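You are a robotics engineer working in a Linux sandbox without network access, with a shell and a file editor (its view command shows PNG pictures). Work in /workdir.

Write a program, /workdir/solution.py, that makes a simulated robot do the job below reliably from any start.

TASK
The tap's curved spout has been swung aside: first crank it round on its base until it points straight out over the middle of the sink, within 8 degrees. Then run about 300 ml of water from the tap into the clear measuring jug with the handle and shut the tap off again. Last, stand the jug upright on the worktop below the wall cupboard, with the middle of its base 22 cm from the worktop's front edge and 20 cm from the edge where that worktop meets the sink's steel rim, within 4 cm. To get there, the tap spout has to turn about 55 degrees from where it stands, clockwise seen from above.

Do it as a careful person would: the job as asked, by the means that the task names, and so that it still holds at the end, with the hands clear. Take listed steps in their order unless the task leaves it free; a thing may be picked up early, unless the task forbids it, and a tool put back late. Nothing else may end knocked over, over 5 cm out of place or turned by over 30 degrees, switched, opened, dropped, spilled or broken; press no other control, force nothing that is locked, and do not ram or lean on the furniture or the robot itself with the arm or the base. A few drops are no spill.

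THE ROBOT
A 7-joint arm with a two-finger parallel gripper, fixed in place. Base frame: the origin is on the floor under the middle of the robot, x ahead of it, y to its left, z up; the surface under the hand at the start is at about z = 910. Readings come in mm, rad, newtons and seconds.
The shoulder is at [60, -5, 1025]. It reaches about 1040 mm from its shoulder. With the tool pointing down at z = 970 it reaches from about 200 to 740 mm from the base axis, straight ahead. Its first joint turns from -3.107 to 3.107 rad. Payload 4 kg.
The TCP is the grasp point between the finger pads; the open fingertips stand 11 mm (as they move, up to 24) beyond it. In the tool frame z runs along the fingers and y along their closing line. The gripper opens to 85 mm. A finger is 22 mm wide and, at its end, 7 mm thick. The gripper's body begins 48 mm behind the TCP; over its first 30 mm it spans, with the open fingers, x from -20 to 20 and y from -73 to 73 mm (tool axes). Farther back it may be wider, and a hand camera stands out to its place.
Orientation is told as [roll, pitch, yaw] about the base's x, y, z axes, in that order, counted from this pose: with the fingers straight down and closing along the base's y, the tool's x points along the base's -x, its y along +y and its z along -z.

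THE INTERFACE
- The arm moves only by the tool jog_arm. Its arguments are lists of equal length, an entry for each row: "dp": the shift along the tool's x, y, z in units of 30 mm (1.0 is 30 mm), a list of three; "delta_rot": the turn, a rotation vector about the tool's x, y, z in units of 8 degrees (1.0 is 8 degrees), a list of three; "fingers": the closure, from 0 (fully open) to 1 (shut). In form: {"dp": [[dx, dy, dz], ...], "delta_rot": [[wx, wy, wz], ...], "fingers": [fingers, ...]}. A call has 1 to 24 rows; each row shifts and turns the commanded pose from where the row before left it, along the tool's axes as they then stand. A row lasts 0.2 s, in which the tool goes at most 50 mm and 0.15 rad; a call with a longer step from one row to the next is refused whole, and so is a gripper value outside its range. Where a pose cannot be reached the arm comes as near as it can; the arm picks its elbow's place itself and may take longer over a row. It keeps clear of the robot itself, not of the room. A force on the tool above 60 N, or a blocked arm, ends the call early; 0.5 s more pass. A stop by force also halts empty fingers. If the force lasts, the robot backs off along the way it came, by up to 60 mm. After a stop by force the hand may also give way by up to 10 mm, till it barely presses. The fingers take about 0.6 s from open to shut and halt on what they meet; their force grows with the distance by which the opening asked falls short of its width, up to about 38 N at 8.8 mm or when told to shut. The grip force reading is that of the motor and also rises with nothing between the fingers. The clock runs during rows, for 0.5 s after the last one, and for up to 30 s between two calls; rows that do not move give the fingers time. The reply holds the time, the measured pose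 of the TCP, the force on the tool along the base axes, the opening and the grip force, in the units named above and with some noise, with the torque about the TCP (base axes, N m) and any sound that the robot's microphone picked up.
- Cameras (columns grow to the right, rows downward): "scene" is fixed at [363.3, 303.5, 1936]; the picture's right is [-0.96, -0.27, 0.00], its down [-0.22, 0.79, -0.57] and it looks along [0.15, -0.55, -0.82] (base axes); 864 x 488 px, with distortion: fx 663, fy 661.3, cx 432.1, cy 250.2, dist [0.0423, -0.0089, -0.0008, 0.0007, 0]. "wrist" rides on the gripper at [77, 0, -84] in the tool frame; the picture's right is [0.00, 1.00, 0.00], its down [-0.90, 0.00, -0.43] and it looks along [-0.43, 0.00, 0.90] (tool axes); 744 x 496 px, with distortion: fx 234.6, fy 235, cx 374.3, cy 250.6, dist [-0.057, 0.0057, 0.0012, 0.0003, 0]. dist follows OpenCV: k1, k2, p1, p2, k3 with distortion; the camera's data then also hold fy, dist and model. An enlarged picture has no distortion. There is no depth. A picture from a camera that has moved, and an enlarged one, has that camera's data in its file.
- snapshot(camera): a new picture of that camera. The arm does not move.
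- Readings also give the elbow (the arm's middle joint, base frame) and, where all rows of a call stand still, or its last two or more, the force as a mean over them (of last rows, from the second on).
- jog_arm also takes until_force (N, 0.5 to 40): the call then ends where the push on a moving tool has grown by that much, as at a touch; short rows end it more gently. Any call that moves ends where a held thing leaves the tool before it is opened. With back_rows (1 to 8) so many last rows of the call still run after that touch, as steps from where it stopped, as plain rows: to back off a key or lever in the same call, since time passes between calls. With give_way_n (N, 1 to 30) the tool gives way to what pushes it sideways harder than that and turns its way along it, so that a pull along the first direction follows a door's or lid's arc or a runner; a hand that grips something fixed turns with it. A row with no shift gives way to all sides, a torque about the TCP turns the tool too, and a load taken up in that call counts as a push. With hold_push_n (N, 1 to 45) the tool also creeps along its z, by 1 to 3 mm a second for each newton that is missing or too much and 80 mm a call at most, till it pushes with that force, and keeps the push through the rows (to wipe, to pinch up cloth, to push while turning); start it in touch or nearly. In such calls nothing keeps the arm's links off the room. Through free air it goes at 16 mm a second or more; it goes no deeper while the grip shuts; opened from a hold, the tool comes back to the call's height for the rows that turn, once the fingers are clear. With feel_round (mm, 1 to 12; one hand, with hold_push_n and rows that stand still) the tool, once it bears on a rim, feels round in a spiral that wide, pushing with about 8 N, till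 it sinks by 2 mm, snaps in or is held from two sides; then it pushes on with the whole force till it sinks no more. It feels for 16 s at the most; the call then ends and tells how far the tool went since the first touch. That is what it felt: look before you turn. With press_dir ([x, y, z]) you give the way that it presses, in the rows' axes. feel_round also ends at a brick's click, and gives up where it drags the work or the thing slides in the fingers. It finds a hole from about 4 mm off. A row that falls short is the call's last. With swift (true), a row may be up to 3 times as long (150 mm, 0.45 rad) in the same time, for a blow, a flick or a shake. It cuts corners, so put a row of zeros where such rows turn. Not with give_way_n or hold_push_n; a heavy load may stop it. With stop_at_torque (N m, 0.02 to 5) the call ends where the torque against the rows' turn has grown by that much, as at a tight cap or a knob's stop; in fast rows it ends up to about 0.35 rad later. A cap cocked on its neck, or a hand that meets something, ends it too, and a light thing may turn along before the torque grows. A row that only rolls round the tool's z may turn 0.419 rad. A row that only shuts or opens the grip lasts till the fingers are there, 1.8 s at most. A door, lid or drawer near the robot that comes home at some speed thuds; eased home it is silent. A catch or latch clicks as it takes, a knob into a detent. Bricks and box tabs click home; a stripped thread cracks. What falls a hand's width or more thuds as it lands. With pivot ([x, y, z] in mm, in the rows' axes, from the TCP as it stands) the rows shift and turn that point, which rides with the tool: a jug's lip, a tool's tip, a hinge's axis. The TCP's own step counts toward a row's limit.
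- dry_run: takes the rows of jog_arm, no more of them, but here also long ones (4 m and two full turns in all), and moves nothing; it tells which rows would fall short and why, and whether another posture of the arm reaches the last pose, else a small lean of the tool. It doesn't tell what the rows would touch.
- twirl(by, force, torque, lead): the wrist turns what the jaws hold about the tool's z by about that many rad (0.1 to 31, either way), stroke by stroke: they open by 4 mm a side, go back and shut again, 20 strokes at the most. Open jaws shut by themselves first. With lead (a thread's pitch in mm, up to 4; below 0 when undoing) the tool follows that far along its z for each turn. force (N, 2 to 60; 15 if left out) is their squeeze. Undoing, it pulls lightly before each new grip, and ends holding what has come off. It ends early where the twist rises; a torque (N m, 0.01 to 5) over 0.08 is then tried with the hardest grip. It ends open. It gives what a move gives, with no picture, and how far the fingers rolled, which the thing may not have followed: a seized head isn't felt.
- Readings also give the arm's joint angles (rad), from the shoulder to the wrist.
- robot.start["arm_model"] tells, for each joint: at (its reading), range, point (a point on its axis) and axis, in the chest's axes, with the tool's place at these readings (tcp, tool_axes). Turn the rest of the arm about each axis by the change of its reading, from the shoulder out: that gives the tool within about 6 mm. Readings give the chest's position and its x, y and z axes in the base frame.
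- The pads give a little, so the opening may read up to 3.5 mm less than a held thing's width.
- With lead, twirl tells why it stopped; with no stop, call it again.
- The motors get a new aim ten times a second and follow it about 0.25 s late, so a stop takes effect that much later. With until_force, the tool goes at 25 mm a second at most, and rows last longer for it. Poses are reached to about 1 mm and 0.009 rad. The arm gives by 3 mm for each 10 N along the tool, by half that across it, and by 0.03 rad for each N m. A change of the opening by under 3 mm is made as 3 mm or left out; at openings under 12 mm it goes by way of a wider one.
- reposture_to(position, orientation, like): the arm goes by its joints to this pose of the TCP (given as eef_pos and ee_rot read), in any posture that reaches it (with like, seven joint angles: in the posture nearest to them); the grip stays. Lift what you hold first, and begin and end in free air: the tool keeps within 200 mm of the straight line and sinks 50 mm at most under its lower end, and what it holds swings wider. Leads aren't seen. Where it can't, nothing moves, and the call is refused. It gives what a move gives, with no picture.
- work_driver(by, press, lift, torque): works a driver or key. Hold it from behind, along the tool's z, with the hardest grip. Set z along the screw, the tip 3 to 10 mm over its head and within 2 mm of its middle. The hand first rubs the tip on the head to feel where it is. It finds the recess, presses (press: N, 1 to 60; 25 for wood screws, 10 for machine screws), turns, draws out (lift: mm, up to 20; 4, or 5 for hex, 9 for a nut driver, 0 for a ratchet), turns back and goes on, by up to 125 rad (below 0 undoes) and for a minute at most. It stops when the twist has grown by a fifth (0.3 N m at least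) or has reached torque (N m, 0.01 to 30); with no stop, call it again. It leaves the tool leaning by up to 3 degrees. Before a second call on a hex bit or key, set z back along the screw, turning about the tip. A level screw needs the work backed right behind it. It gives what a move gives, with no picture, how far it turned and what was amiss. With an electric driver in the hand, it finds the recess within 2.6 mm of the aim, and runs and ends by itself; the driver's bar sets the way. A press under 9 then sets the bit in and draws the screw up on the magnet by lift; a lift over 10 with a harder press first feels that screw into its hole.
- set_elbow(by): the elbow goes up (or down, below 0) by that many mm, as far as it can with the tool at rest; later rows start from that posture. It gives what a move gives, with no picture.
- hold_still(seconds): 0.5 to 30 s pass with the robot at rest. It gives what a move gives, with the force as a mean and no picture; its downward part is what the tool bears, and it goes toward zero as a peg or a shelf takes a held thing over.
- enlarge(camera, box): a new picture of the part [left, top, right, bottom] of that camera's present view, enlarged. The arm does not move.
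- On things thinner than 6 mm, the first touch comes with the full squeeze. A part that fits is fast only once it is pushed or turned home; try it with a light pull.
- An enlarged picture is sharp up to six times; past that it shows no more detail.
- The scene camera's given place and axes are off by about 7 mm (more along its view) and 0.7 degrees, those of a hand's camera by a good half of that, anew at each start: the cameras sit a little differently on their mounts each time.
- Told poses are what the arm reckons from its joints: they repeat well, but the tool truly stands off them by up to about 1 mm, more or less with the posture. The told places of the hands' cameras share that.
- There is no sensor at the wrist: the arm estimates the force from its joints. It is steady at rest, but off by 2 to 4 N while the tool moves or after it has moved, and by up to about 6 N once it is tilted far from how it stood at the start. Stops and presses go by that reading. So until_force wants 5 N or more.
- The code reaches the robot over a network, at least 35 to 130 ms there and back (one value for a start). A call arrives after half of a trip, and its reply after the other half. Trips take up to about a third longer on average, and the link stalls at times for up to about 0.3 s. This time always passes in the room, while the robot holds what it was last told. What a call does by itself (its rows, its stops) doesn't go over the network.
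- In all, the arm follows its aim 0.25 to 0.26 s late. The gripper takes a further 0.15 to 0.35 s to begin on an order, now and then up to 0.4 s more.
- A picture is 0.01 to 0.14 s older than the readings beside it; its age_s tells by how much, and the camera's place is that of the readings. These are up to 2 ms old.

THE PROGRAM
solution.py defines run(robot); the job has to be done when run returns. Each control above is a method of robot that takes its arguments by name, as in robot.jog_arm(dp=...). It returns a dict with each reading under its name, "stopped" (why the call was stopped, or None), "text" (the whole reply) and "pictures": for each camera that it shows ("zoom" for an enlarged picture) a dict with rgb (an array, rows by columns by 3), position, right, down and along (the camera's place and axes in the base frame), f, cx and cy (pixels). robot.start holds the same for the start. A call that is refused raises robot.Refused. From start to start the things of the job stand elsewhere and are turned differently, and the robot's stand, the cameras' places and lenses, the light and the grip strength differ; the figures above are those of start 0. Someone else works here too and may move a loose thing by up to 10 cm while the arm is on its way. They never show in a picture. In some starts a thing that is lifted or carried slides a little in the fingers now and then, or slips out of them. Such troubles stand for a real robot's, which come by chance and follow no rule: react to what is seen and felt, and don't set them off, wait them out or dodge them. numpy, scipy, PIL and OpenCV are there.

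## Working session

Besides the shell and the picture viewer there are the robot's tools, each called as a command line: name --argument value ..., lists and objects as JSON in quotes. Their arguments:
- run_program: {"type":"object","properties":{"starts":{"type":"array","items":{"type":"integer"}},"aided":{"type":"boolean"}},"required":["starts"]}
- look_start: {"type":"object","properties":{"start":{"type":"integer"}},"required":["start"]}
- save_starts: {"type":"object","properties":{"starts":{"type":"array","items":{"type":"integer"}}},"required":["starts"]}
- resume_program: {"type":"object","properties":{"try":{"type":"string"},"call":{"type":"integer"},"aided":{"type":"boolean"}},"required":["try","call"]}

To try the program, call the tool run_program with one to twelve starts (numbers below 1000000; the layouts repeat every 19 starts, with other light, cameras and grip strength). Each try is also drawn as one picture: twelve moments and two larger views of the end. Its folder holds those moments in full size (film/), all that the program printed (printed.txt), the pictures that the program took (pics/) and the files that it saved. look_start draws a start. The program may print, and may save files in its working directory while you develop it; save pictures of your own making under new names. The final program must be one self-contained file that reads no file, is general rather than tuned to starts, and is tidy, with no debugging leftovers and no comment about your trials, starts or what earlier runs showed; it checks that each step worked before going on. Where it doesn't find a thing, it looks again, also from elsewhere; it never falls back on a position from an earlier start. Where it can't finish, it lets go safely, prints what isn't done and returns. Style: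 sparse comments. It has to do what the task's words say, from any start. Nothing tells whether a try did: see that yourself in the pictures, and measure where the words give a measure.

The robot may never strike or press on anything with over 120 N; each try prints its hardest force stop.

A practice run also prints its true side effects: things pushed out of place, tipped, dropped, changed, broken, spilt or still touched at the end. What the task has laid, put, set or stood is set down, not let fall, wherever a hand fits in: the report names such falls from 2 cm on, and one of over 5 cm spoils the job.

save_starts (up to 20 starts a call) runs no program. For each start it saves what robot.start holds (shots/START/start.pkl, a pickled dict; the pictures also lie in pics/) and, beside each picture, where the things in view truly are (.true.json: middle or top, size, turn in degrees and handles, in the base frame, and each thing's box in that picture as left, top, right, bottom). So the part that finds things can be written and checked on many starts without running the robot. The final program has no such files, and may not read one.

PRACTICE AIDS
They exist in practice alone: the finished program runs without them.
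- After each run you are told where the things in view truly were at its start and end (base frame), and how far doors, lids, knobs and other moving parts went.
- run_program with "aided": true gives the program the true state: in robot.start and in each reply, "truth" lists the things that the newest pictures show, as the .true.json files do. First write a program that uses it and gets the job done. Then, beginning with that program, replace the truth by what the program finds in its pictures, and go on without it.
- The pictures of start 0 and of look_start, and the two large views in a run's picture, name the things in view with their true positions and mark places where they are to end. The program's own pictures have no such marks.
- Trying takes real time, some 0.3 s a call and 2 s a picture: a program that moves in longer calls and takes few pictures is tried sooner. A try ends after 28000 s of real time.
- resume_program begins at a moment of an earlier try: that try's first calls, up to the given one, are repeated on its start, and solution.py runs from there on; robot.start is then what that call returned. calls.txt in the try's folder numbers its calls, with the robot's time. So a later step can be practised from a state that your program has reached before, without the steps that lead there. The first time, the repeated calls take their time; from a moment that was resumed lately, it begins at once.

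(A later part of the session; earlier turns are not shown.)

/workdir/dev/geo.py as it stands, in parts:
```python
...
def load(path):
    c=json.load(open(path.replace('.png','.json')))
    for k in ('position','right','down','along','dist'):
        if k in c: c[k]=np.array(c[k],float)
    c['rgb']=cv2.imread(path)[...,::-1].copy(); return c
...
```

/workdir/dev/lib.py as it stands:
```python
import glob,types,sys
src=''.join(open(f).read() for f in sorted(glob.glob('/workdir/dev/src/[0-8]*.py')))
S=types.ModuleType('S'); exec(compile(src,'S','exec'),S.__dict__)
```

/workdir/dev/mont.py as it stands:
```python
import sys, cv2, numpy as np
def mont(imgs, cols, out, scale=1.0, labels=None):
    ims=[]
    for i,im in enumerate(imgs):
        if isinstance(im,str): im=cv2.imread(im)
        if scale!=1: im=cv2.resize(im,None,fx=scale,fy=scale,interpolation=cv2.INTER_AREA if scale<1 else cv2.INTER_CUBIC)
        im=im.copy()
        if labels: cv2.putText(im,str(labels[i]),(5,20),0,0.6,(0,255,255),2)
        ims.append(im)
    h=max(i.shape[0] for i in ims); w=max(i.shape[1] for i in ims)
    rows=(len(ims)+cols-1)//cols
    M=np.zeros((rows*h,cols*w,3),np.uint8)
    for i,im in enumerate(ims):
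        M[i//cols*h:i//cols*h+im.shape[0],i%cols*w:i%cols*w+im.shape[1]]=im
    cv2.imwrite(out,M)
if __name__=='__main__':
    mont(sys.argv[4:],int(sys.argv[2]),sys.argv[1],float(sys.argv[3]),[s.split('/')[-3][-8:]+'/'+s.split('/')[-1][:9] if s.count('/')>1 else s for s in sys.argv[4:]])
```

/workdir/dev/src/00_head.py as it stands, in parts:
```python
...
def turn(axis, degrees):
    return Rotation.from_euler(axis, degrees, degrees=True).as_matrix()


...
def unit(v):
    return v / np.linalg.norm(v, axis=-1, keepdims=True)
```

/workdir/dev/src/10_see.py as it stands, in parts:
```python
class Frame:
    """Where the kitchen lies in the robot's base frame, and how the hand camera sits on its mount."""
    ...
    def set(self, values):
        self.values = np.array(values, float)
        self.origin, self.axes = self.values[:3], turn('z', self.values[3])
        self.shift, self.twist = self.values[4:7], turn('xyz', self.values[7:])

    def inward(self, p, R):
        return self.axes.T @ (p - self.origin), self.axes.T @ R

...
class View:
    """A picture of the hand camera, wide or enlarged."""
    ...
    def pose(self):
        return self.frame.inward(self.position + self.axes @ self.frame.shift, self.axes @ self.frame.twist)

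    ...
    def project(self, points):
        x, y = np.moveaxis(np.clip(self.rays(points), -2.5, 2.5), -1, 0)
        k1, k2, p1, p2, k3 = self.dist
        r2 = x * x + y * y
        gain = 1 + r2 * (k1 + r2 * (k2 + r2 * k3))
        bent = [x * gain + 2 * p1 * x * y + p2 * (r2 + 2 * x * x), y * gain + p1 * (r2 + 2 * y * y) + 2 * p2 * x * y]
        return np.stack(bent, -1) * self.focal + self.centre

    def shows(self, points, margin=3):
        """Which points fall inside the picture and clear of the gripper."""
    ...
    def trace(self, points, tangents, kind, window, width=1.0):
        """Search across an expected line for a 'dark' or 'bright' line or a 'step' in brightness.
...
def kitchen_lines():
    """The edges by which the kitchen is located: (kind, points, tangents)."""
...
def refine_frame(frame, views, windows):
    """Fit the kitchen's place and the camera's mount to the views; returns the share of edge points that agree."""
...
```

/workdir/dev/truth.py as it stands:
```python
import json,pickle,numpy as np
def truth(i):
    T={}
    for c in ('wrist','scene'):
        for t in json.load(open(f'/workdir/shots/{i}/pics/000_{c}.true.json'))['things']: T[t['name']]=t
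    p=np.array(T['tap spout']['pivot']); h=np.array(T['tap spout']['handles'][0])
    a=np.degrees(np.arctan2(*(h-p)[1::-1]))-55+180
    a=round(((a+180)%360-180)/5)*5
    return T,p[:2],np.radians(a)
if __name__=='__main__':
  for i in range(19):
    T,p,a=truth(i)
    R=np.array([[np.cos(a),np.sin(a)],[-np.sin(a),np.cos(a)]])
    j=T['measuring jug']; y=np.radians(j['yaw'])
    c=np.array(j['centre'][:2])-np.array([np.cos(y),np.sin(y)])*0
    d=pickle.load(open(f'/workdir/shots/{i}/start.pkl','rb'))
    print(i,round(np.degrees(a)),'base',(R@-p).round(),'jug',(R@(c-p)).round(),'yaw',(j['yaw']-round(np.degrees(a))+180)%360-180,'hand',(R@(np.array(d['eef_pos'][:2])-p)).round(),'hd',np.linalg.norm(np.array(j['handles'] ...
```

run_program --starts '[0,1,3,5,7,10,11,12,13,15,17,18]' --aided true

```text
start 0: the program ran to its end; ended at 25 s after 12 calls; force stops 0; side effects: none; picture: runs/012_start0/film.png
truly, at the start (base frame, mm): tap spout middle [733.0, -144.0, 1182.0], turned to 55.0 degrees (shut 0.0, open 60.0); measuring jug middle [492.0, -425.0, 982.0], turned -53.0 degrees; right sink unit worktop top [538.0, -752.0, 910.0], turned -90.0 degrees
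truly, at the end (base frame, mm): tap spout middle [733.0, -144.0, 1182.0], turned to 55.0 degrees (shut 0.0, open 60.0); measuring jug middle [492.0, -425.0, 982.0], turned -53.0 degrees; right sink unit worktop top [538.0, -752.0, 910.0], turned -90.0 degrees; soap pump middle [719.0, -540.0, 1104.0], slid to -0.0 (shut 0.0, open 13.0); teaspoon middle [348.0, -750.0, 917.0], turned -175.0 degrees; soap pump collar middle [728.0, -540.0, 997.0], turned 90.0 degrees; soap pump bottle middle [728.0, -540.0, 991.0], turned 90.0 degrees
truly, parts that move: tap spout turns from 0 (shut) to 60 (open) degrees: 55 at the start, 55 to 55 on the way, 55 at the end; tap lever turns from 0 (shut) to 40 (open) degrees: -0 at the start, -0 to -0 on the way, -0 at the end; soap pump slides from 0 (shut) to 13 (open) mm: -0 at the start, -0 to -0 on the way, -0 at the end
[{'name': 'tap spout', 'centre': [733.0, -144.0, 1182.0], 'handles': [[669.0, -236.0, 1146.0]], 'moves': 'turns', 'axis': [0.0, 0.0, 1.0], 'pivot': [778.0, -80.0, 1002.0], 'now': 55.0, 'shut_open': [0.0, 60.0]}, {'name': 'measuring jug', 'centre': [492.0, -425.0, 982.0], 'size': [173.0, 120.0, 145.0], 'yaw': -53.0, 'tilt': 0, 'foot_top_z': [910.0, 1055.0], 'handles': [[540.0, -489.0, 990.0]]}, {'name': 'right sink unit worktop', 'top': [538.0, -752.0, 910.0], 'size': [747.0, 596.0], 'yaw': -90.0}]
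0.6185719 0.8631578947368421
0.8151001540832049
{'name': 'measuring jug', 'centre': [492.0, -425.0, 982.0], 'size': [173.0, 120.0, 145.0], 'yaw': -53.0, 'tilt': 0, 'foot_top_z': [910.0, 1055.0], 'handles': [[540.0, -489.0, 990.0]]}
0.7568850902184235 [ 7.7535e+02 -8.2190e+01  1.0700e+00 -6.0000e-02  3.8000e-01 -1.0100e+00
 -3.0600e+00  4.5000e-01  6.0000e-02  3.0000e-02] [-0.466, 0.504, 1.168, 1.014, -0.707, 1.499, 0.524]

start 1: the program ran to its end; ended at 20 s after 12 calls; force stops 0; side effects: none; picture: runs/012_start1/film.png
truly, at the start (base frame, mm): tap spout middle [656.0, 452.0, 1182.0], turned to 55.0 degrees (shut 0.0, open 60.0); measuring jug middle [649.0, -53.0, 982.0], turned -75.0 degrees; right sink unit worktop top [948.0, -116.0, 910.0], turned -45.0 degrees; dish brush middle [48.0, 600.0, 930.0], turned -145.0 degrees
truly, at the end (base frame, mm): tap spout middle [656.0, 452.0, 1182.0], turned to 55.0 degrees (shut 0.0, open 60.0); measuring jug middle [649.0, -53.0, 982.0], turned -75.0 degrees; right sink unit worktop top [948.0, -116.0, 910.0], turned -45.0 degrees; soap pump middle [926.0, 162.0, 1104.0], slid to -0.0 (shut 0.0, open 13.0); teaspoon middle [812.0, -249.0, 917.0], turned -130.0 degrees; soap pump collar middle [932.0, 168.0, 997.0], turned 135.0 degrees; soap pump bottle middle [932.0, 168.0, 991.0], turned 135.0 degrees
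truly, parts that move: tap spout turns from 0 (shut) to 60 (open) degrees: 55 at the start, 55 to 55 on the way, 55 at the end; tap lever turns from 0 (shut) to 40 (open) degrees: -0 at the start, -0 to -0 on the way, -0 at the end; soap pump slides from 0 (shut) to 13 (open) mm: -0 at the start, -0 to -0 on the way, -0 at the end
[{'name': 'tap spout', 'centre': [656.0, 452.0, 1182.0], 'handles': [[675.0, 342.0, 1146.0]], 'moves': 'turns', 'axis': [0.0, 0.0, 1.0], 'pivot': [642.0, 529.0, 1002.0], 'now': 55.0, 'shut_open': [0.0, 60.0]}, {'name': 'measuring jug', 'centre': [649.0, -53.0, 982.0], 'size': [173.0, 120.0, 145.0], 'yaw': -75.0, 'tilt': 0, 'foot_top_z': [910.0, 1055.0], 'handles': [[670.0, -131.0, 990.0]]}, {'name': 'right sink unit worktop', 'top': [948.0, -116.0, 910.0], 'size': [747.0, 596.0], 'yaw': -45.0}, {'name': 'dish brush', 'centre': [48.0, 600.0, 930.0], 'size': [250.0, 50.0, 39.0], 'yaw': -145.0, '
0.53543293 0.8162162162162162
0.8135593220338984
{'name': 'measuring jug', 'centre': [649.0, -53.0, 982.0], 'size': [173.0, 120.0, 145.0], 'yaw': -75.0, 'tilt': 0, 'foot_top_z': [910.0, 1055.0], 'handles': [[670.0, -131.0, 990.0]]}
0.803030303030303 [ 6.4121e+02  5.2558e+02 -8.6000e-01  4.4940e+01  5.8100e+00  5.3000e-01
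 -1.5700e+00 -5.0000e-02 -2.2000e-01 -2.0000e-02] [0.412, 0.468, 0.988, 1.007, -0.538, 1.428, 0.309]

start 3: the program ran to its end; ended at 22 s after 12 calls; force stops 0; side effects: none; picture: runs/012_start3/film.png
truly, at the start (base frame, mm): tap spout middle [733.0, -144.0, 1182.0], turned to 55.0 degrees (shut 0.0, open 60.0); measuring jug middle [317.0, -598.0, 982.0], turned 35.0 degrees; right sink unit worktop top [538.0, -752.0, 910.0], turned -90.0 degrees
truly, at the end (base frame, mm): tap spout middle [733.0, -144.0, 1182.0], turned to 55.0 degrees (shut 0.0, open 60.0); measuring jug middle [317.0, -598.0, 982.0], turned 35.0 degrees; right sink unit worktop top [538.0, -752.0, 910.0], turned -90.0 degrees; soap pump middle [719.0, -540.0, 1104.0], slid to -0.0 (shut 0.0, open 13.0); teaspoon middle [348.0, -750.0, 917.0], turned -175.0 degrees; soap pump collar middle [728.0, -540.0, 997.0], turned 90.0 degrees; soap pump bottle middle [728.0, -540.0, 991.0], turned 90.0 degrees
truly, parts that move: tap spout turns from 0 (shut) to 60 (open) degrees: 55 at the start, 55 to 55 on the way, 55 at the end; tap lever turns from 0 (shut) to 40 (open) degrees: -0 at the start, -0 to -0 on the way, -0 at the end; soap pump slides from 0 (shut) to 13 (open) mm: -0 at the start, -0 to -0 on the way, -0 at the end
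[{'name': 'tap spout', 'centre': [733.0, -144.0, 1182.0], 'handles': [[669.0, -235.0, 1146.0]], 'moves': 'turns', 'axis': [0.0, 0.0, 1.0], 'pivot': [778.0, -80.0, 1002.0], 'now': 55.0, 'shut_open': [0.0, 60.0]}, {'name': 'measuring jug', 'centre': [317.0, -598.0, 982.0], 'size': [173.0, 120.0, 145.0], 'yaw': 35.0, 'tilt': 0, 'foot_top_z': [910.0, 1055.0], 'handles': [[383.0, -552.0, 990.0]]}, {'name': 'right sink unit worktop', 'top': [538.0, -752.0, 910.0], 'size': [747.0, 596.0], 'yaw': -90.0}]
0.744604 0.8153846153846154
0.8433179723502304
{'name': 'measuring jug', 'centre': [317.0, -598.0, 982.0], 'size': [173.0, 120.0, 145.0], 'yaw': 35.0, 'tilt': 0, 'foot_top_z': [910.0, 1055.0], 'handles': [[383.0, -552.0, 990.0]]}
0.8196411709159585 [ 7.763e+02 -8.266e+01 -8.600e-01 -2.000e-02  2.970e+00  1.830e+00
 -3.040e+00 -1.300e-01  1.000e-02  1.800e-01] [1.491, -0.548, 1.962, 1.012, 0.599, 1.433, -0.178]

start 5: the program ran to its end; ended at 26 s after 12 calls; force stops 0; side effects: none; picture: runs/012_start5/film.png
truly, at the start (base frame, mm): tap spout middle [783.0, -144.0, 1182.0], turned to 55.0 degrees (shut 0.0, open 60.0); measuring jug middle [534.0, -604.0, 982.0], turned -100.0 degrees; right sink unit worktop top [588.0, -752.0, 910.0], turned -90.0 degrees
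truly, at the end (base frame, mm): tap spout middle [783.0, -144.0, 1182.0], turned to 55.0 degrees (shut 0.0, open 60.0); measuring jug middle [534.0, -604.0, 982.0], turned -100.0 degrees; right sink unit worktop top [588.0, -752.0, 910.0], turned -90.0 degrees; soap pump middle [769.0, -540.0, 1104.0], slid to -0.0 (shut 0.0, open 13.0); soap pump collar middle [778.0, -540.0, 997.0], turned 90.0 degrees; teaspoon middle [398.0, -750.0, 917.0], turned -175.0 degrees; soap pump bottle middle [778.0, -540.0, 991.0], turned 90.0 degrees
truly, parts that move: tap spout turns from 0 (shut) to 60 (open) degrees: 55 at the start, 55 to 55 on the way, 55 at the end; tap lever turns from 0 (shut) to 40 (open) degrees: -0 at the start, -0 to -0 on the way, -0 at the end; soap pump slides from 0 (shut) to 13 (open) mm: -0 at the start, -0 to -0 on the way, -0 at the end
[{'name': 'tap spout', 'centre': [783.0, -144.0, 1182.0], 'handles': [[719.0, -235.0, 1146.0]], 'moves': 'turns', 'axis': [0.0, 0.0, 1.0], 'pivot': [828.0, -80.0, 1002.0], 'now': 55.0, 'shut_open': [0.0, 60.0]}, {'name': 'measuring jug', 'centre': [534.0, -604.0, 982.0], 'size': [173.0, 120.0, 145.0], 'yaw': -100.0, 'tilt': 0, 'foot_top_z': [910.0, 1055.0], 'handles': [[520.0, -683.0, 990.0]]}, {'name': 'right sink unit worktop', 'top': [588.0, -752.0, 910.0], 'size': [747.0, 596.0], 'yaw': -90.0}]
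0.57486194 0.8852459016393442
0.8652037617554859
{'name': 'measuring jug', 'centre': [534.0, -604.0, 982.0], 'size': [173.0, 120.0, 145.0], 'yaw': -100.0, 'tilt': 0, 'foot_top_z': [910.0, 1055.0], 'handles': [[520.0, -683.0, 990.0]]}
0.8011527377521613 [ 8.2768e+02 -8.2100e+01  3.2000e-01 -8.0000e-02 -1.1700e+00 -6.1000e-01
  3.0000e-01 -2.4000e-01 -2.2000e-01  2.3000e-01] [-0.494, 0.574, 1.091, 0.873, -0.721, 1.527, 0.41]

start 7: the program ran to its end; ended at 22 s after 12 calls; force stops 0; side effects: none; picture: runs/012_start7/film.png
truly, at the start (base frame, mm): tap spout middle [691.0, 417.0, 1182.0], turned to 55.0 degrees (shut 0.0, open 60.0); measuring jug middle [711.0, -142.0, 982.0], turned -98.0 degrees; right sink unit worktop top [983.0, -152.0, 910.0], turned -45.0 degrees
truly, at the end (base frame, mm): tap spout middle [691.0, 417.0, 1182.0], turned to 55.0 degrees (shut 0.0, open 60.0); measuring jug middle [711.0, -142.0, 982.0], turned -98.0 degrees; right sink unit worktop top [983.0, -152.0, 910.0], turned -45.0 degrees; soap pump middle [961.0, 126.0, 1104.0], slid to -0.0 (shut 0.0, open 13.0); teaspoon middle [847.0, -284.0, 917.0], turned -130.0 degrees; soap pump collar middle [967.0, 133.0, 997.0], turned 135.0 degrees; soap pump bottle middle [967.0, 133.0, 991.0], turned 135.0 degrees
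truly, parts that move: tap spout turns from 0 (shut) to 60 (open) degrees: 55 at the start, 55 to 55 on the way, 55 at the end; tap lever turns from 0 (shut) to 40 (open) degrees: -0 at the start, -0 to -0 on the way, -0 at the end; soap pump slides from 0 (shut) to 13 (open) mm: -0 at the start, -0 to -0 on the way, -0 at the end
[{'name': 'tap spout', 'centre': [691.0, 417.0, 1182.0], 'handles': [[710.0, 306.0, 1146.0]], 'moves': 'turns', 'axis': [0.0, 0.0, 1.0], 'pivot': [677.0, 494.0, 1002.0], 'now': 55.0, 'shut_open': [0.0, 60.0]}, {'name': 'measuring jug', 'centre': [711.0, -142.0, 982.0], 'size': [173.0, 120.0, 145.0], 'yaw': -98.0, 'tilt': 0, 'foot_top_z': [910.0, 1055.0], 'handles': [[700.0, -221.0, 990.0]]}, {'name': 'right sink unit worktop', 'top': [983.0, -152.0, 910.0], 'size': [747.0, 596.0], 'yaw': -45.0}]
0.69867593 0.7623762376237624
0.8081570996978852
{'name': 'measuring jug', 'centre': [711.0, -142.0, 982.0], 'size': [173.0, 120.0, 145.0], 'yaw': -98.0, 'tilt': 0, 'foot_top_z': [910.0, 1055.0], 'handles': [[700.0, -221.0, 990.0]]}
0.7664165103189493 [ 6.7460e+02  4.9137e+02  2.4500e+00  4.5140e+01 -3.1000e-01 -2.7000e-01
 -6.5000e+00 -3.3000e-01  1.6000e-01  4.5000e-01] [0.216, 0.586, 0.935, 0.791, -0.648, 1.524, 0.33]

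start 10: the program ran to its end; ended at 23 s after 12 calls; force stops 0; side effects: none; picture: runs/012_start10/film.png
truly, at the start (base frame, mm): tap spout middle [733.0, -94.0, 1182.0], turned to 55.0 degrees (shut 0.0, open 60.0); measuring jug middle [451.0, -439.0, 982.0], turned 65.0 degrees; right sink unit worktop top [538.0, -702.0, 910.0], turned -90.0 degrees
truly, at the end (base frame, mm): tap spout middle [733.0, -94.0, 1182.0], turned to 55.0 degrees (shut 0.0, open 60.0); measuring jug middle [451.0, -439.0, 982.0], turned 65.0 degrees; right sink unit worktop top [538.0, -702.0, 910.0], turned -90.0 degrees; soap pump middle [719.0, -490.0, 1104.0], slid to -0.0 (shut 0.0, open 13.0); teaspoon middle [348.0, -700.0, 917.0], turned -175.0 degrees; soap pump collar middle [728.0, -490.0, 997.0], turned 90.0 degrees; soap pump bottle middle [728.0, -490.0, 991.0], turned 90.0 degrees
truly, parts that move: tap spout turns from 0 (shut) to 60 (open) degrees: 55 at the start, 55 to 55 on the way, 55 at the end; tap lever turns from 0 (shut) to 40 (open) degrees: -0 at the start, -0 to -0 on the way, -0 at the end; soap pump slides from 0 (shut) to 13 (open) mm: -0 at the start, -0 to -0 on the way, -0 at the end
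[{'name': 'tap spout', 'centre': [733.0, -94.0, 1182.0], 'handles': [[669.0, -186.0, 1146.0]], 'moves': 'turns', 'axis': [0.0, 0.0, 1.0], 'pivot': [778.0, -30.0, 1002.0], 'now': 55.0, 'shut_open': [0.0, 60.0]}, {'name': 'measuring jug', 'centre': [451.0, -439.0, 982.0], 'size': [173.0, 120.0, 145.0], 'yaw': 65.0, 'tilt': 0, 'foot_top_z': [910.0, 1055.0], 'handles': [[486.0, -366.0, 990.0]]}, {'name': 'right sink unit worktop', 'top': [538.0, -702.0, 910.0], 'size': [747.0, 596.0], 'yaw': -90.0}]
0.63247275 0.8378378378378378
0.8555900621118012
{'name': 'measuring jug', 'centre': [451.0, -439.0, 982.0], 'size': [173.0, 120.0, 145.0], 'yaw': 65.0, 'tilt': 0, 'foot_top_z': [910.0, 1055.0], 'handles': [[486.0, -366.0, 990.0]]}
0.8114285714285714 [ 7.7564e+02 -3.2510e+01  7.3000e-01 -2.0000e-02  1.7900e+00 -4.4100e+00
 -2.3900e+00  2.0000e-01  2.7000e-01 -5.1000e-01] [-0.244, 0.426, 1.29, 1.171, -0.642, 1.447, 0.511]

start 11: the program ran to its end; ended at 24 s after 12 calls; force stops 0; side effects: none; picture: runs/012_start11/film.png
truly, at the start (base frame, mm): tap spout middle [733.0, -94.0, 1182.0], turned to 55.0 degrees (shut 0.0, open 60.0); measuring jug middle [564.0, -449.0, 982.0], turned -169.0 degrees; right sink unit worktop top [538.0, -702.0, 910.0], turned -90.0 degrees
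truly, at the end (base frame, mm): tap spout middle [733.0, -94.0, 1182.0], turned to 55.0 degrees (shut 0.0, open 60.0); measuring jug middle [564.0, -449.0, 982.0], turned -169.0 degrees; right sink unit worktop top [538.0, -702.0, 910.0], turned -90.0 degrees; soap pump middle [719.0, -490.0, 1104.0], slid to -0.0 (shut 0.0, open 13.0); teaspoon middle [348.0, -700.0, 917.0], turned -175.0 degrees; soap pump collar middle [728.0, -490.0, 997.0], turned 90.0 degrees; soap pump bottle middle [728.0, -490.0, 991.0], turned 90.0 degrees
truly, parts that move: tap spout turns from 0 (shut) to 60 (open) degrees: 55 at the start, 55 to 55 on the way, 55 at the end; tap lever turns from 0 (shut) to 40 (open) degrees: -0 at the start, -0 to -0 on the way, -0 at the end; soap pump slides from 0 (shut) to 13 (open) mm: -0 at the start, -0 to -0 on the way, -0 at the end
[{'name': 'tap spout', 'centre': [733.0, -94.0, 1182.0], 'handles': [[669.0, -185.0, 1146.0]], 'moves': 'turns', 'axis': [0.0, 0.0, 1.0], 'pivot': [778.0, -30.0, 1002.0], 'now': 55.0, 'shut_open': [0.0, 60.0]}, {'name': 'measuring jug', 'centre': [564.0, -449.0, 982.0], 'size': [173.0, 120.0, 145.0], 'yaw': -169.0, 'tilt': 0, 'foot_top_z': [910.0, 1055.0], 'handles': [[485.0, -464.0, 990.0]]}, {'name': 'right sink unit worktop', 'top': [538.0, -702.0, 910.0], 'size': [747.0, 596.0], 'yaw': -90.0}]
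0.6191432 0.8586956521739131
0.8598130841121495
{'name': 'measuring jug', 'centre': [564.0, -449.0, 982.0], 'size': [173.0, 120.0, 145.0], 'yaw': -169.0, 'tilt': 0, 'foot_top_z': [910.0, 1055.0], 'handles': [[485.0, -464.0, 990.0]]}
0.821944177093359 [ 7.762e+02 -3.009e+01  1.420e+00  1.000e-01  1.570e+00 -1.070e+00
  2.040e+00 -1.000e-01 -1.900e-01  1.400e-01] [-0.26, 0.408, 1.23, 1.169, -0.604, 1.431, 0.489]

start 12: the program ran to its end; ended at 22 s after 12 calls; force stops 0; side effects: none; picture: runs/012_start12/film.png
truly, at the start (base frame, mm): tap spout middle [733.0, -144.0, 1182.0], turned to 55.0 degrees (shut 0.0, open 60.0); measuring jug middle [504.0, -592.0, 982.0], turned -49.0 degrees; right sink unit worktop top [538.0, -752.0, 910.0], turned -90.0 degrees
truly, at the end (base frame, mm): tap spout middle [733.0, -144.0, 1182.0], turned to 55.0 degrees (shut 0.0, open 60.0); measuring jug middle [504.0, -592.0, 982.0], turned -49.0 degrees; right sink unit worktop top [538.0, -752.0, 910.0], turned -90.0 degrees; soap pump middle [719.0, -540.0, 1104.0], slid to -0.0 (shut 0.0, open 13.0); teaspoon middle [348.0, -750.0, 917.0], turned -175.0 degrees; soap pump collar middle [728.0, -540.0, 997.0], turned 90.0 degrees; soap pump bottle middle [728.0, -540.0, 991.0], turned 90.0 degrees
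truly, parts that move: tap spout turns from 0 (shut) to 60 (open) degrees: 55 at the start, 55 to 55 on the way, 55 at the end; tap lever turns from 0 (shut) to 40 (open) degrees: -0 at the start, -0 to -0 on the way, -0 at the end; soap pump slides from 0 (shut) to 13 (open) mm: -0 at the start, -0 to -0 on the way, -0 at the end
[{'name': 'tap spout', 'centre': [733.0, -144.0, 1182.0], 'handles': [[669.0, -235.0, 1146.0]], 'moves': 'turns', 'axis': [0.0, 0.0, 1.0], 'pivot': [778.0, -80.0, 1002.0], 'now': 55.0, 'shut_open': [0.0, 60.0]}, {'name': 'measuring jug', 'centre': [504.0, -592.0, 982.0], 'size': [173.0, 120.0, 145.0], 'yaw': -49.0, 'tilt': 0, 'foot_top_z': [910.0, 1055.0], 'handles': [[557.0, -652.0, 990.0]]}, {'name': 'right sink unit worktop', 'top': [538.0, -752.0, 910.0], 'size': [747.0, 596.0], 'yaw': -90.0}]
0.6633886 0.8625
0.7451923076923077
{'name': 'measuring jug', 'centre': [504.0, -592.0, 982.0], 'size': [173.0, 120.0, 145.0], 'yaw': -49.0, 'tilt': 0, 'foot_top_z': [910.0, 1055.0], 'handles': [[557.0, -652.0, 990.0]]}
0.8204633204633205 [ 7.7682e+02 -8.3040e+01 -1.0400e+00 -1.5000e-01  8.4000e-01 -5.9400e+00
 -7.8400e+00 -3.6000e-01 -4.8000e-01 -1.9000e-01] [1.497, -0.539, 1.99, 1.016, 0.581, 1.419, -0.168]

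start 13: the program ran to its end; ended at 22 s after 12 calls; force stops 0; side effects: none; picture: runs/012_start13/film.png
truly, at the start (base frame, mm): tap spout middle [691.0, 488.0, 1182.0], turned to 55.0 degrees (shut 0.0, open 60.0); measuring jug middle [765.0, 66.0, 982.0], turned -174.0 degrees; right sink unit worktop top [983.0, -81.0, 910.0], turned -45.0 degrees
truly, at the end (base frame, mm): tap spout middle [691.0, 488.0, 1182.0], turned to 55.0 degrees (shut 0.0, open 60.0); measuring jug middle [765.0, 66.0, 982.0], turned -174.0 degrees; right sink unit worktop top [983.0, -81.0, 910.0], turned -45.0 degrees; soap pump middle [961.0, 197.0, 1104.0], slid to -0.0 (shut 0.0, open 13.0); teaspoon middle [847.0, -214.0, 917.0], turned -130.0 degrees; soap pump collar middle [967.0, 204.0, 997.0], turned 135.0 degrees; soap pump bottle middle [967.0, 204.0, 991.0], turned 135.0 degrees
truly, parts that move: tap spout turns from 0 (shut) to 60 (open) degrees: 55 at the start, 55 to 55 on the way, 55 at the end; tap lever turns from 0 (shut) to 40 (open) degrees: -0 at the start, -0 to -0 on the way, -0 at the end; soap pump slides from 0 (shut) to 13 (open) mm: -0 at the start, -0 to -0 on the way, -0 at the end
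[{'name': 'tap spout', 'centre': [691.0, 488.0, 1182.0], 'handles': [[710.0, 377.0, 1146.0]], 'moves': 'turns', 'axis': [0.0, 0.0, 1.0], 'pivot': [677.0, 564.0, 1002.0], 'now': 55.0, 'shut_open': [0.0, 60.0]}, {'name': 'measuring jug', 'centre': [765.0, 66.0, 982.0], 'size': [173.0, 120.0, 145.0], 'yaw': -174.0, 'tilt': 0, 'foot_top_z': [910.0, 1055.0], 'handles': [[685.0, 57.0, 990.0]]}, {'name': 'right sink unit worktop', 'top': [983.0, -81.0, 910.0], 'size': [747.0, 596.0], 'yaw': -45.0}]
0.6302722 0.6646341463414634
0.7200647249190939
{'name': 'measuring jug', 'centre': [765.0, 66.0, 982.0], 'size': [173.0, 120.0, 145.0], 'yaw': -174.0, 'tilt': 0, 'foot_top_z': [910.0, 1055.0], 'handles': [[685.0, 57.0, 990.0]]}
0.776908023483366 [ 6.7670e+02  5.6218e+02 -6.6000e-01  4.5020e+01 -9.0000e-02 -1.6800e+00
  4.2000e-01 -3.8000e-01  5.0000e-02 -4.5000e-01] [2.665, -0.62, 2.068, 0.836, 0.726, 1.508, -0.363]

start 15: the program ran to its end; ended at 22 s after 12 calls; force stops 0; side effects: none; picture: runs/012_start15/film.png
truly, at the start (base frame, mm): tap spout middle [656.0, 452.0, 1182.0], turned to 55.0 degrees (shut 0.0, open 60.0); measuring jug middle [631.0, 31.0, 982.0], turned 35.0 degrees; right sink unit worktop top [948.0, -116.0, 910.0], turned -45.0 degrees
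truly, at the end (base frame, mm): tap spout middle [656.0, 452.0, 1182.0], turned to 55.0 degrees (shut 0.0, open 60.0); measuring jug middle [631.0, 31.0, 982.0], turned 35.0 degrees; right sink unit worktop top [948.0, -116.0, 910.0], turned -45.0 degrees; soap pump middle [926.0, 162.0, 1104.0], slid to -0.0 (shut 0.0, open 13.0); teaspoon middle [812.0, -249.0, 917.0], turned -130.0 degrees; soap pump collar middle [932.0, 168.0, 997.0], turned 135.0 degrees; soap pump bottle middle [932.0, 168.0, 991.0], turned 135.0 degrees
truly, parts that move: tap spout turns from 0 (shut) to 60 (open) degrees: 55 at the start, 55 to 55 on the way, 55 at the end; tap lever turns from 0 (shut) to 40 (open) degrees: -0 at the start, -0 to -0 on the way, -0 at the end; soap pump slides from 0 (shut) to 13 (open) mm: -0 at the start, -0 to -0 on the way, -0 at the end
[{'name': 'tap spout', 'centre': [656.0, 452.0, 1182.0], 'handles': [[675.0, 342.0, 1146.0]], 'moves': 'turns', 'axis': [0.0, 0.0, 1.0], 'pivot': [642.0, 529.0, 1002.0], 'now': 55.0, 'shut_open': [0.0, 60.0]}, {'name': 'measuring jug', 'centre': [631.0, 31.0, 982.0], 'size': [173.0, 120.0, 145.0], 'yaw': 35.0, 'tilt': 0, 'foot_top_z': [910.0, 1055.0], 'handles': [[697.0, 77.0, 990.0]]}, {'name': 'right sink unit worktop', 'top': [948.0, -116.0, 910.0], 'size': [747.0, 596.0], 'yaw': -45.0}]
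0.610272 0.6987179487179487
0.8251633986928104
{'name': 'measuring jug', 'centre': [631.0, 31.0, 982.0], 'size': [173.0, 120.0, 145.0], 'yaw': 35.0, 'tilt': 0, 'foot_top_z': [910.0, 1055.0], 'handles': [[697.0, 77.0, 990.0]]}
0.7964250248262165 [ 6.4178e+02  5.2750e+02 -2.1000e-01  4.5020e+01 -2.5500e+00  5.5600e+00
  4.3000e+00  3.4000e-01  1.5000e-01 -4.0000e-02] [0.426, 0.483, 1.023, 0.991, -0.562, 1.445, 0.309]

start 17: the program ran to its end; ended at 23 s after 12 calls; force stops 0; side effects: none; picture: runs/012_start17/film.png
truly, at the start (base frame, mm): tap spout middle [783.0, 56.0, 1182.0], turned to 55.0 degrees (shut 0.0, open 60.0); measuring jug middle [610.0, -491.0, 982.0], turned -12.0 degrees
truly, at the end (base frame, mm): tap spout middle [783.0, 56.0, 1182.0], turned to 55.0 degrees (shut 0.0, open 60.0); measuring jug middle [610.0, -491.0, 982.0], turned -12.0 degrees; right sink unit worktop top [588.0, -552.0, 910.0], turned -90.0 degrees; soap pump middle [769.0, -340.0, 1104.0], slid to -0.0 (shut 0.0, open 13.0); teaspoon middle [398.0, -550.0, 917.0], turned -175.0 degrees; soap pump collar middle [778.0, -340.0, 997.0], turned 90.0 degrees; soap pump bottle middle [778.0, -340.0, 991.0], turned 90.0 degrees
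truly, parts that move: tap spout turns from 0 (shut) to 60 (open) degrees: 55 at the start, 55 to 55 on the way, 55 at the end; tap lever turns from 0 (shut) to 40 (open) degrees: -0 at the start, -0 to -0 on the way, -0 at the end; soap pump slides from 0 (shut) to 13 (open) mm: -0 at the start, -0 to -0 on the way, -0 at the end
[{'name': 'tap spout', 'centre': [783.0, 56.0, 1182.0], 'handles': [[719.0, -35.0, 1146.0]], 'moves': 'turns', 'axis': [0.0, 0.0, 1.0], 'pivot': [828.0, 120.0, 1002.0], 'now': 55.0, 'shut_open': [0.0, 60.0]}, {'name': 'measuring jug', 'centre': [610.0, -491.0, 982.0], 'size': [173.0, 120.0, 145.0], 'yaw': -12.0, 'tilt': 0, 'foot_top_z': [910.0, 1055.0], 'handles': [[689.0, -508.0, 990.0]]}]
0.6856602 0.8167539267015707
0.8437978560490046
{'name': 'measuring jug', 'centre': [610.0, -491.0, 982.0], 'size': [173.0, 120.0, 145.0], 'yaw': -12.0, 'tilt': 0, 'foot_top_z': [910.0, 1055.0], 'handles': [[689.0, -508.0, 990.0]]}
0.8294062205466541 [ 8.2668e+02  1.1865e+02 -1.1800e+00  4.0000e-02  4.3500e+00 -3.4900e+00
 -4.2300e+00  1.2000e-01 -1.5000e-01  4.1000e-01] [0.133, 0.079, 0.848, 1.403, 0.016, 1.255, -0.18]

start 18: the program ran to its end; ended at 22 s after 12 calls; force stops 0; side effects: none; picture: runs/012_start18/film.png
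truly, at the start (base frame, mm): tap spout middle [656.0, 452.0, 1182.0], turned to 55.0 degrees (shut 0.0, open 60.0); measuring jug middle [636.0, -74.0, 982.0], turned 43.0 degrees; right sink unit worktop top [948.0, -116.0, 910.0], turned -45.0 degrees
truly, at the end (base frame, mm): tap spout middle [656.0, 452.0, 1182.0], turned to 55.0 degrees (shut 0.0, open 60.0); measuring jug middle [636.0, -74.0, 982.0], turned 43.0 degrees; right sink unit worktop top [948.0, -116.0, 910.0], turned -45.0 degrees; soap pump middle [926.0, 162.0, 1104.0], slid to -0.0 (shut 0.0, open 13.0); teaspoon middle [812.0, -249.0, 917.0], turned -130.0 degrees; soap pump collar middle [932.0, 168.0, 997.0], turned 135.0 degrees; soap pump bottle middle [932.0, 168.0, 991.0], turned 135.0 degrees
truly, parts that move: tap spout turns from 0 (shut) to 60 (open) degrees: 55 at the start, 55 to 55 on the way, 55 at the end; tap lever turns from 0 (shut) to 40 (open) degrees: -0 at the start, -0 to -0 on the way, -0 at the end; soap pump slides from 0 (shut) to 13 (open) mm: -0 at the start, -0 to -0 on the way, -0 at the end
[{'name': 'tap spout', 'centre': [656.0, 452.0, 1182.0], 'handles': [[675.0, 342.0, 1146.0]], 'moves': 'turns', 'axis': [0.0, 0.0, 1.0], 'pivot': [642.0, 529.0, 1002.0], 'now': 55.0, 'shut_open': [0.0, 60.0]}, {'name': 'measuring jug', 'centre': [636.0, -74.0, 982.0], 'size': [173.0, 120.0, 145.0], 'yaw': 43.0, 'tilt': 0, 'foot_top_z': [910.0, 1055.0], 'handles': [[695.0, -19.0, 990.0]]}, {'name': 'right sink unit worktop', 'top': [948.0, -116.0, 910.0], 'size': [747.0, 596.0], 'yaw': -45.0}]
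0.7071872 0.7864077669902912
0.7934131736526946
{'name': 'measuring jug', 'centre': [636.0, -74.0, 982.0], 'size': [173.0, 120.0, 145.0], 'yaw': 43.0, 'tilt': 0, 'foot_top_z': [910.0, 1055.0], 'handles': [[695.0, -19.0, 990.0]]}
0.7901119402985075 [ 6.4091e+02  5.2707e+02 -1.2300e+00  4.5010e+01  2.3700e+00 -6.8000e-01
 -1.4000e+00 -1.5000e-01 -8.0000e-02  8.0000e-02] [0.431, 0.48, 1.028, 1.005, -0.569, 1.435, 0.321]
```

```bash
cd /workdir; ls runs/012_start0 runs/012_start0/pics; python3 dev/mont.py view/a.png 3 0.75 runs/012_start7/pics/*[1-9]_*.png runs/012_start7/pics/*10_*.png 2>/dev/null || true
```

```text
runs/012_start0:
calls.txt
film
film.png
pics
printed.txt
rec.pkl
solution.py

runs/012_start0/pics:
000_scene.json
000_scene.png
000_wrist.json
000_wrist.png
003_wrist.json
003_wrist.png
005_wrist.json
005_wrist.png
006_zoom.json
006_zoom.png
009_wrist.json
009_wrist.png
011_wrist.json
011_wrist.png
014_wrist.json
014_wrist.png
015_zoom.json
015_zoom.png
```

```bash
cd /workdir; python3 - <<'E'
import sys; sys.path.insert(0,'dev')
from mont import mont
import glob,cv2
fs=sorted(glob.glob('runs/012_start7/pics/*.png'))[2:]
ims=[cv2.imread(f) for f in fs]; print([i.shape for i in ims])
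ims=[cv2.resize(i,None,fx=min(744/i.shape[1],496/i.shape[0]),fy=min(744/i.shape[1],496/i.shape[0]),interpolation=cv2.INTER_AREA) for i in ims]
mont(ims,3,'view/a.png',0.85)
E
```

```text
[(496, 744, 3), (496, 744, 3), (500, 744, 3), (496, 744, 3), (496, 744, 3), (496, 744, 3), (500, 744, 3)]
```

View /workdir/view/a.png

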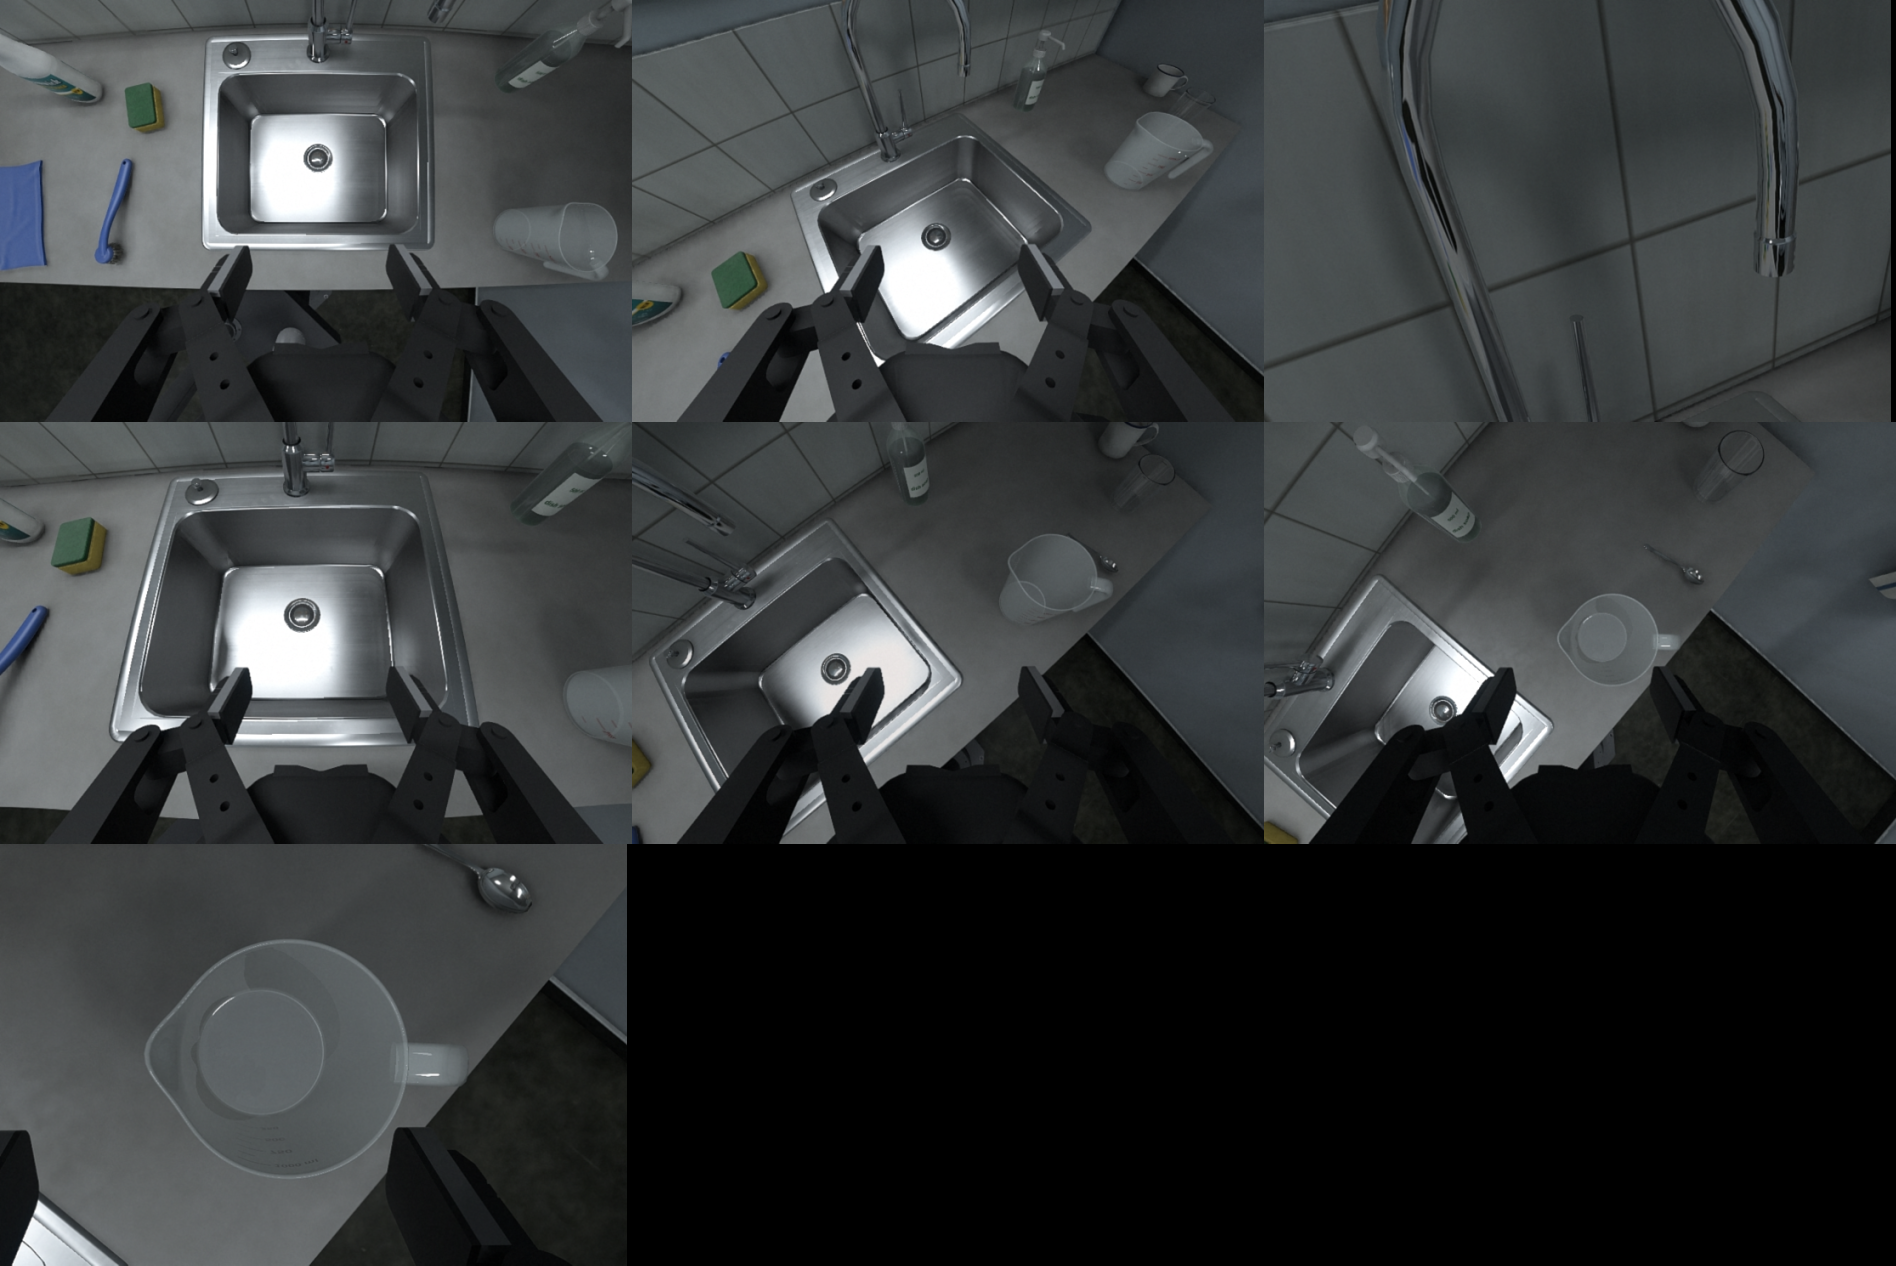

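```bash
cd /workdir/dev; cat > data.py <<'E'
from lib import S
from truth import truth
import pickle,numpy as np,glob
def rec(run): return pickle.load(open(f'/workdir/runs/{run}/rec.pkl','rb'))
def tframe(start):
    T,p,a=truth(start%19); return S.Frame(*p,np.degrees(a))
def views(R,F):
    out={}
    for tag,name,kw,r,last in R:
        for c,p in r.get('pictures',{}).items():
            if c=='scene': continue
            k=tag+('z' if c=='zoom' else '')
            while k in out: k+='+'
            out[k]=S.View(p,F,last['finger_gap'])
    return out
def tjug(t,F):
    c,R=F.inward(np.array(t['centre']),S.turn('z',t['yaw']))
    return c-14.5*R[:,0],np.degrees(np.arctan2(R[1,0],R[0,0]))
ST=[0,1,3,5,7,10,11,12,13,15,17,18]
E
cat > b1.py <<'E'
from data import *
from scipy.optimize import least_squares
L=S.kitchen_lines(); print(len(L))
D=[]
for s in ST:
    F=tframe(s); V=views(rec(f'012_start{s}'),F); V=[V[k] for k in ('start','A','B','E','C','D')]
    T=F.values.copy(); S.refine_frame(F,V,(8,4,2.5))
    obs=[]
    for v in V:
        for li,(kind,pts,tan) in enumerate(L):
            seen=v.shows(pts,7)&(np.linalg.norm(pts-v.pose()[0],axis=1)<800)
            if seen.any():
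                px,n,c=v.trace(pts[seen],tan[seen],kind,3.5); ok=c>0.012
                if ok.any(): obs.append((v,li,pts[seen][ok],px[ok],n[ok]))
    D.append((F,T,obs,F.values[4:].copy()))
def miss(x):
    off=x[:3*len(L)].reshape(-1,3); sc=x[3*len(L)]; out=[];ids=[]
    for k,(F,T,obs,_) in enumerate(D):
        F.set(np.r_[T[:4],x[3*len(L)+1+6*k:][:6]])
        for v,li,pts,px,n in obs:
            P=pts+off[li]
            if li==1: P=P+sc*S.unit(pts-[S.DRAIN_X,0,S.SINK_Z])
            out.append(((v.project(P)-px)*n).sum(1)); ids.append(np.full(len(P),li))
    return np.concatenate(out),np.concatenate(ids)
x0=np.r_[np.zeros(3*len(L)+1),np.concatenate([d[3] for d in D])]
sp=np.r_[np.full(3*len(L)+1,10.),np.tile([4,4,4,.4,.4,.4],len(D))]
def res(x):
    m,_=miss(x); return np.r_[np.sign(m)*np.sqrt(np.log1p((m/0.5)**2))*0.5,x/sp]
r=least_squares(res,x0,x_scale=np.minimum(sp,4),max_nfev=15); m,ids=miss(r.x)
for li,(kind,pts,tan) in enumerate(L):
    q=m[ids==li]
    if len(q): print(li,kind,pts[0].round(),r.x[3*li:3*li+3].round(1),len(q),np.median(np.abs(q)).round(2),np.mean(np.abs(q)<1).round(2))
print(r.x[3*len(L)]); print(r.x[3*len(L)+1:].reshape(-1,6).round(2))
E
time python3 b1.py
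```

```text
18
0 step [-548. -900.  910.] [-1.4  1.6 -0.5] 2660 0.21 0.93
1 step [-157.    0.  740.] [-1.7 -0.8 -1.4] 1697 0.21 0.95
2 dark [  65. -750. 1068.] [-15.8  -0.7   7.8] 1142 0.16 0.96
3 step [  65. -750. 1210.] [-0.2 -1.6 -1.2] 197 0.25 0.87
5 dark [  65. -600.  940.] [ 0.3 -0.9  0.2] 66 0.29 0.86
6 dark [  65. -450.  940.] [ 0.3 -1.  -2.1] 334 0.21 0.95
7 dark [  65. -300.  940.] [ 0.3 -0.9 -2. ] 476 0.27 0.83
8 dark [  65. -150.  940.] [ 0.5 -0.9 -1.8] 500 0.18 0.99
9 dark [ 65. 150. 940.] [ 1.1 -0.7 -0.1] 382 0.16 0.98
10 dark [ 65. 300. 940.] [ 1.5 -0.3 -0.1] 314 0.17 0.98
11 dark [ 65. 450. 940.] [ 2.1  0.5 -0.5] 211 0.18 0.96
12 dark [ 65. 600. 940.] [3.9 2.5 0. ] 7 0.06 1.0
14 step [-420. -176.  912.] [-2.4  0.3 -2.4] 858 0.6 0.71
15 step [ -52. -176.  912.] [ 0.2  3.  -4.4] 1611 0.18 0.98
16 step [-370. -226.  912.] [ 4.3 -5.8 -1.3] 1103 0.7 0.62
17 step [-370.  226.  912.] [ 2.5  5.9 -8.2] 661 0.87 0.55
-0.5611315212550199
[[-0.38  0.12 -0.96  0.57  0.01 -0.06]
 [ 4.92 -0.29 -1.11 -0.   -0.21 -0.1 ]
 [ 1.75  2.64 -2.85 -0.05  0.04  0.13]
 [-2.    0.09  0.66 -0.26 -0.12  0.08]
 [ 1.33  0.14 -2.69 -0.19  0.02  0.55]
 [ 1.03 -2.93 -0.48  0.38  0.25 -0.54]
 [ 1.72 -0.43  4.45 -0.03 -0.12  0.2 ]
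 [-0.45 -5.1  -8.19 -0.29 -0.48 -0.34]
 [-0.32 -0.94  0.81 -0.3   0.09 -0.45]
 [-2.52  6.14  4.91  0.41  0.19 -0.08]
 [ 4.5  -2.04 -4.7   0.3  -0.15  0.44]
 [ 2.53 -1.   -1.22 -0.12 -0.08  0.11]]
real	1m29.439s
user	1m40.100s
sys	0m0.364s
```

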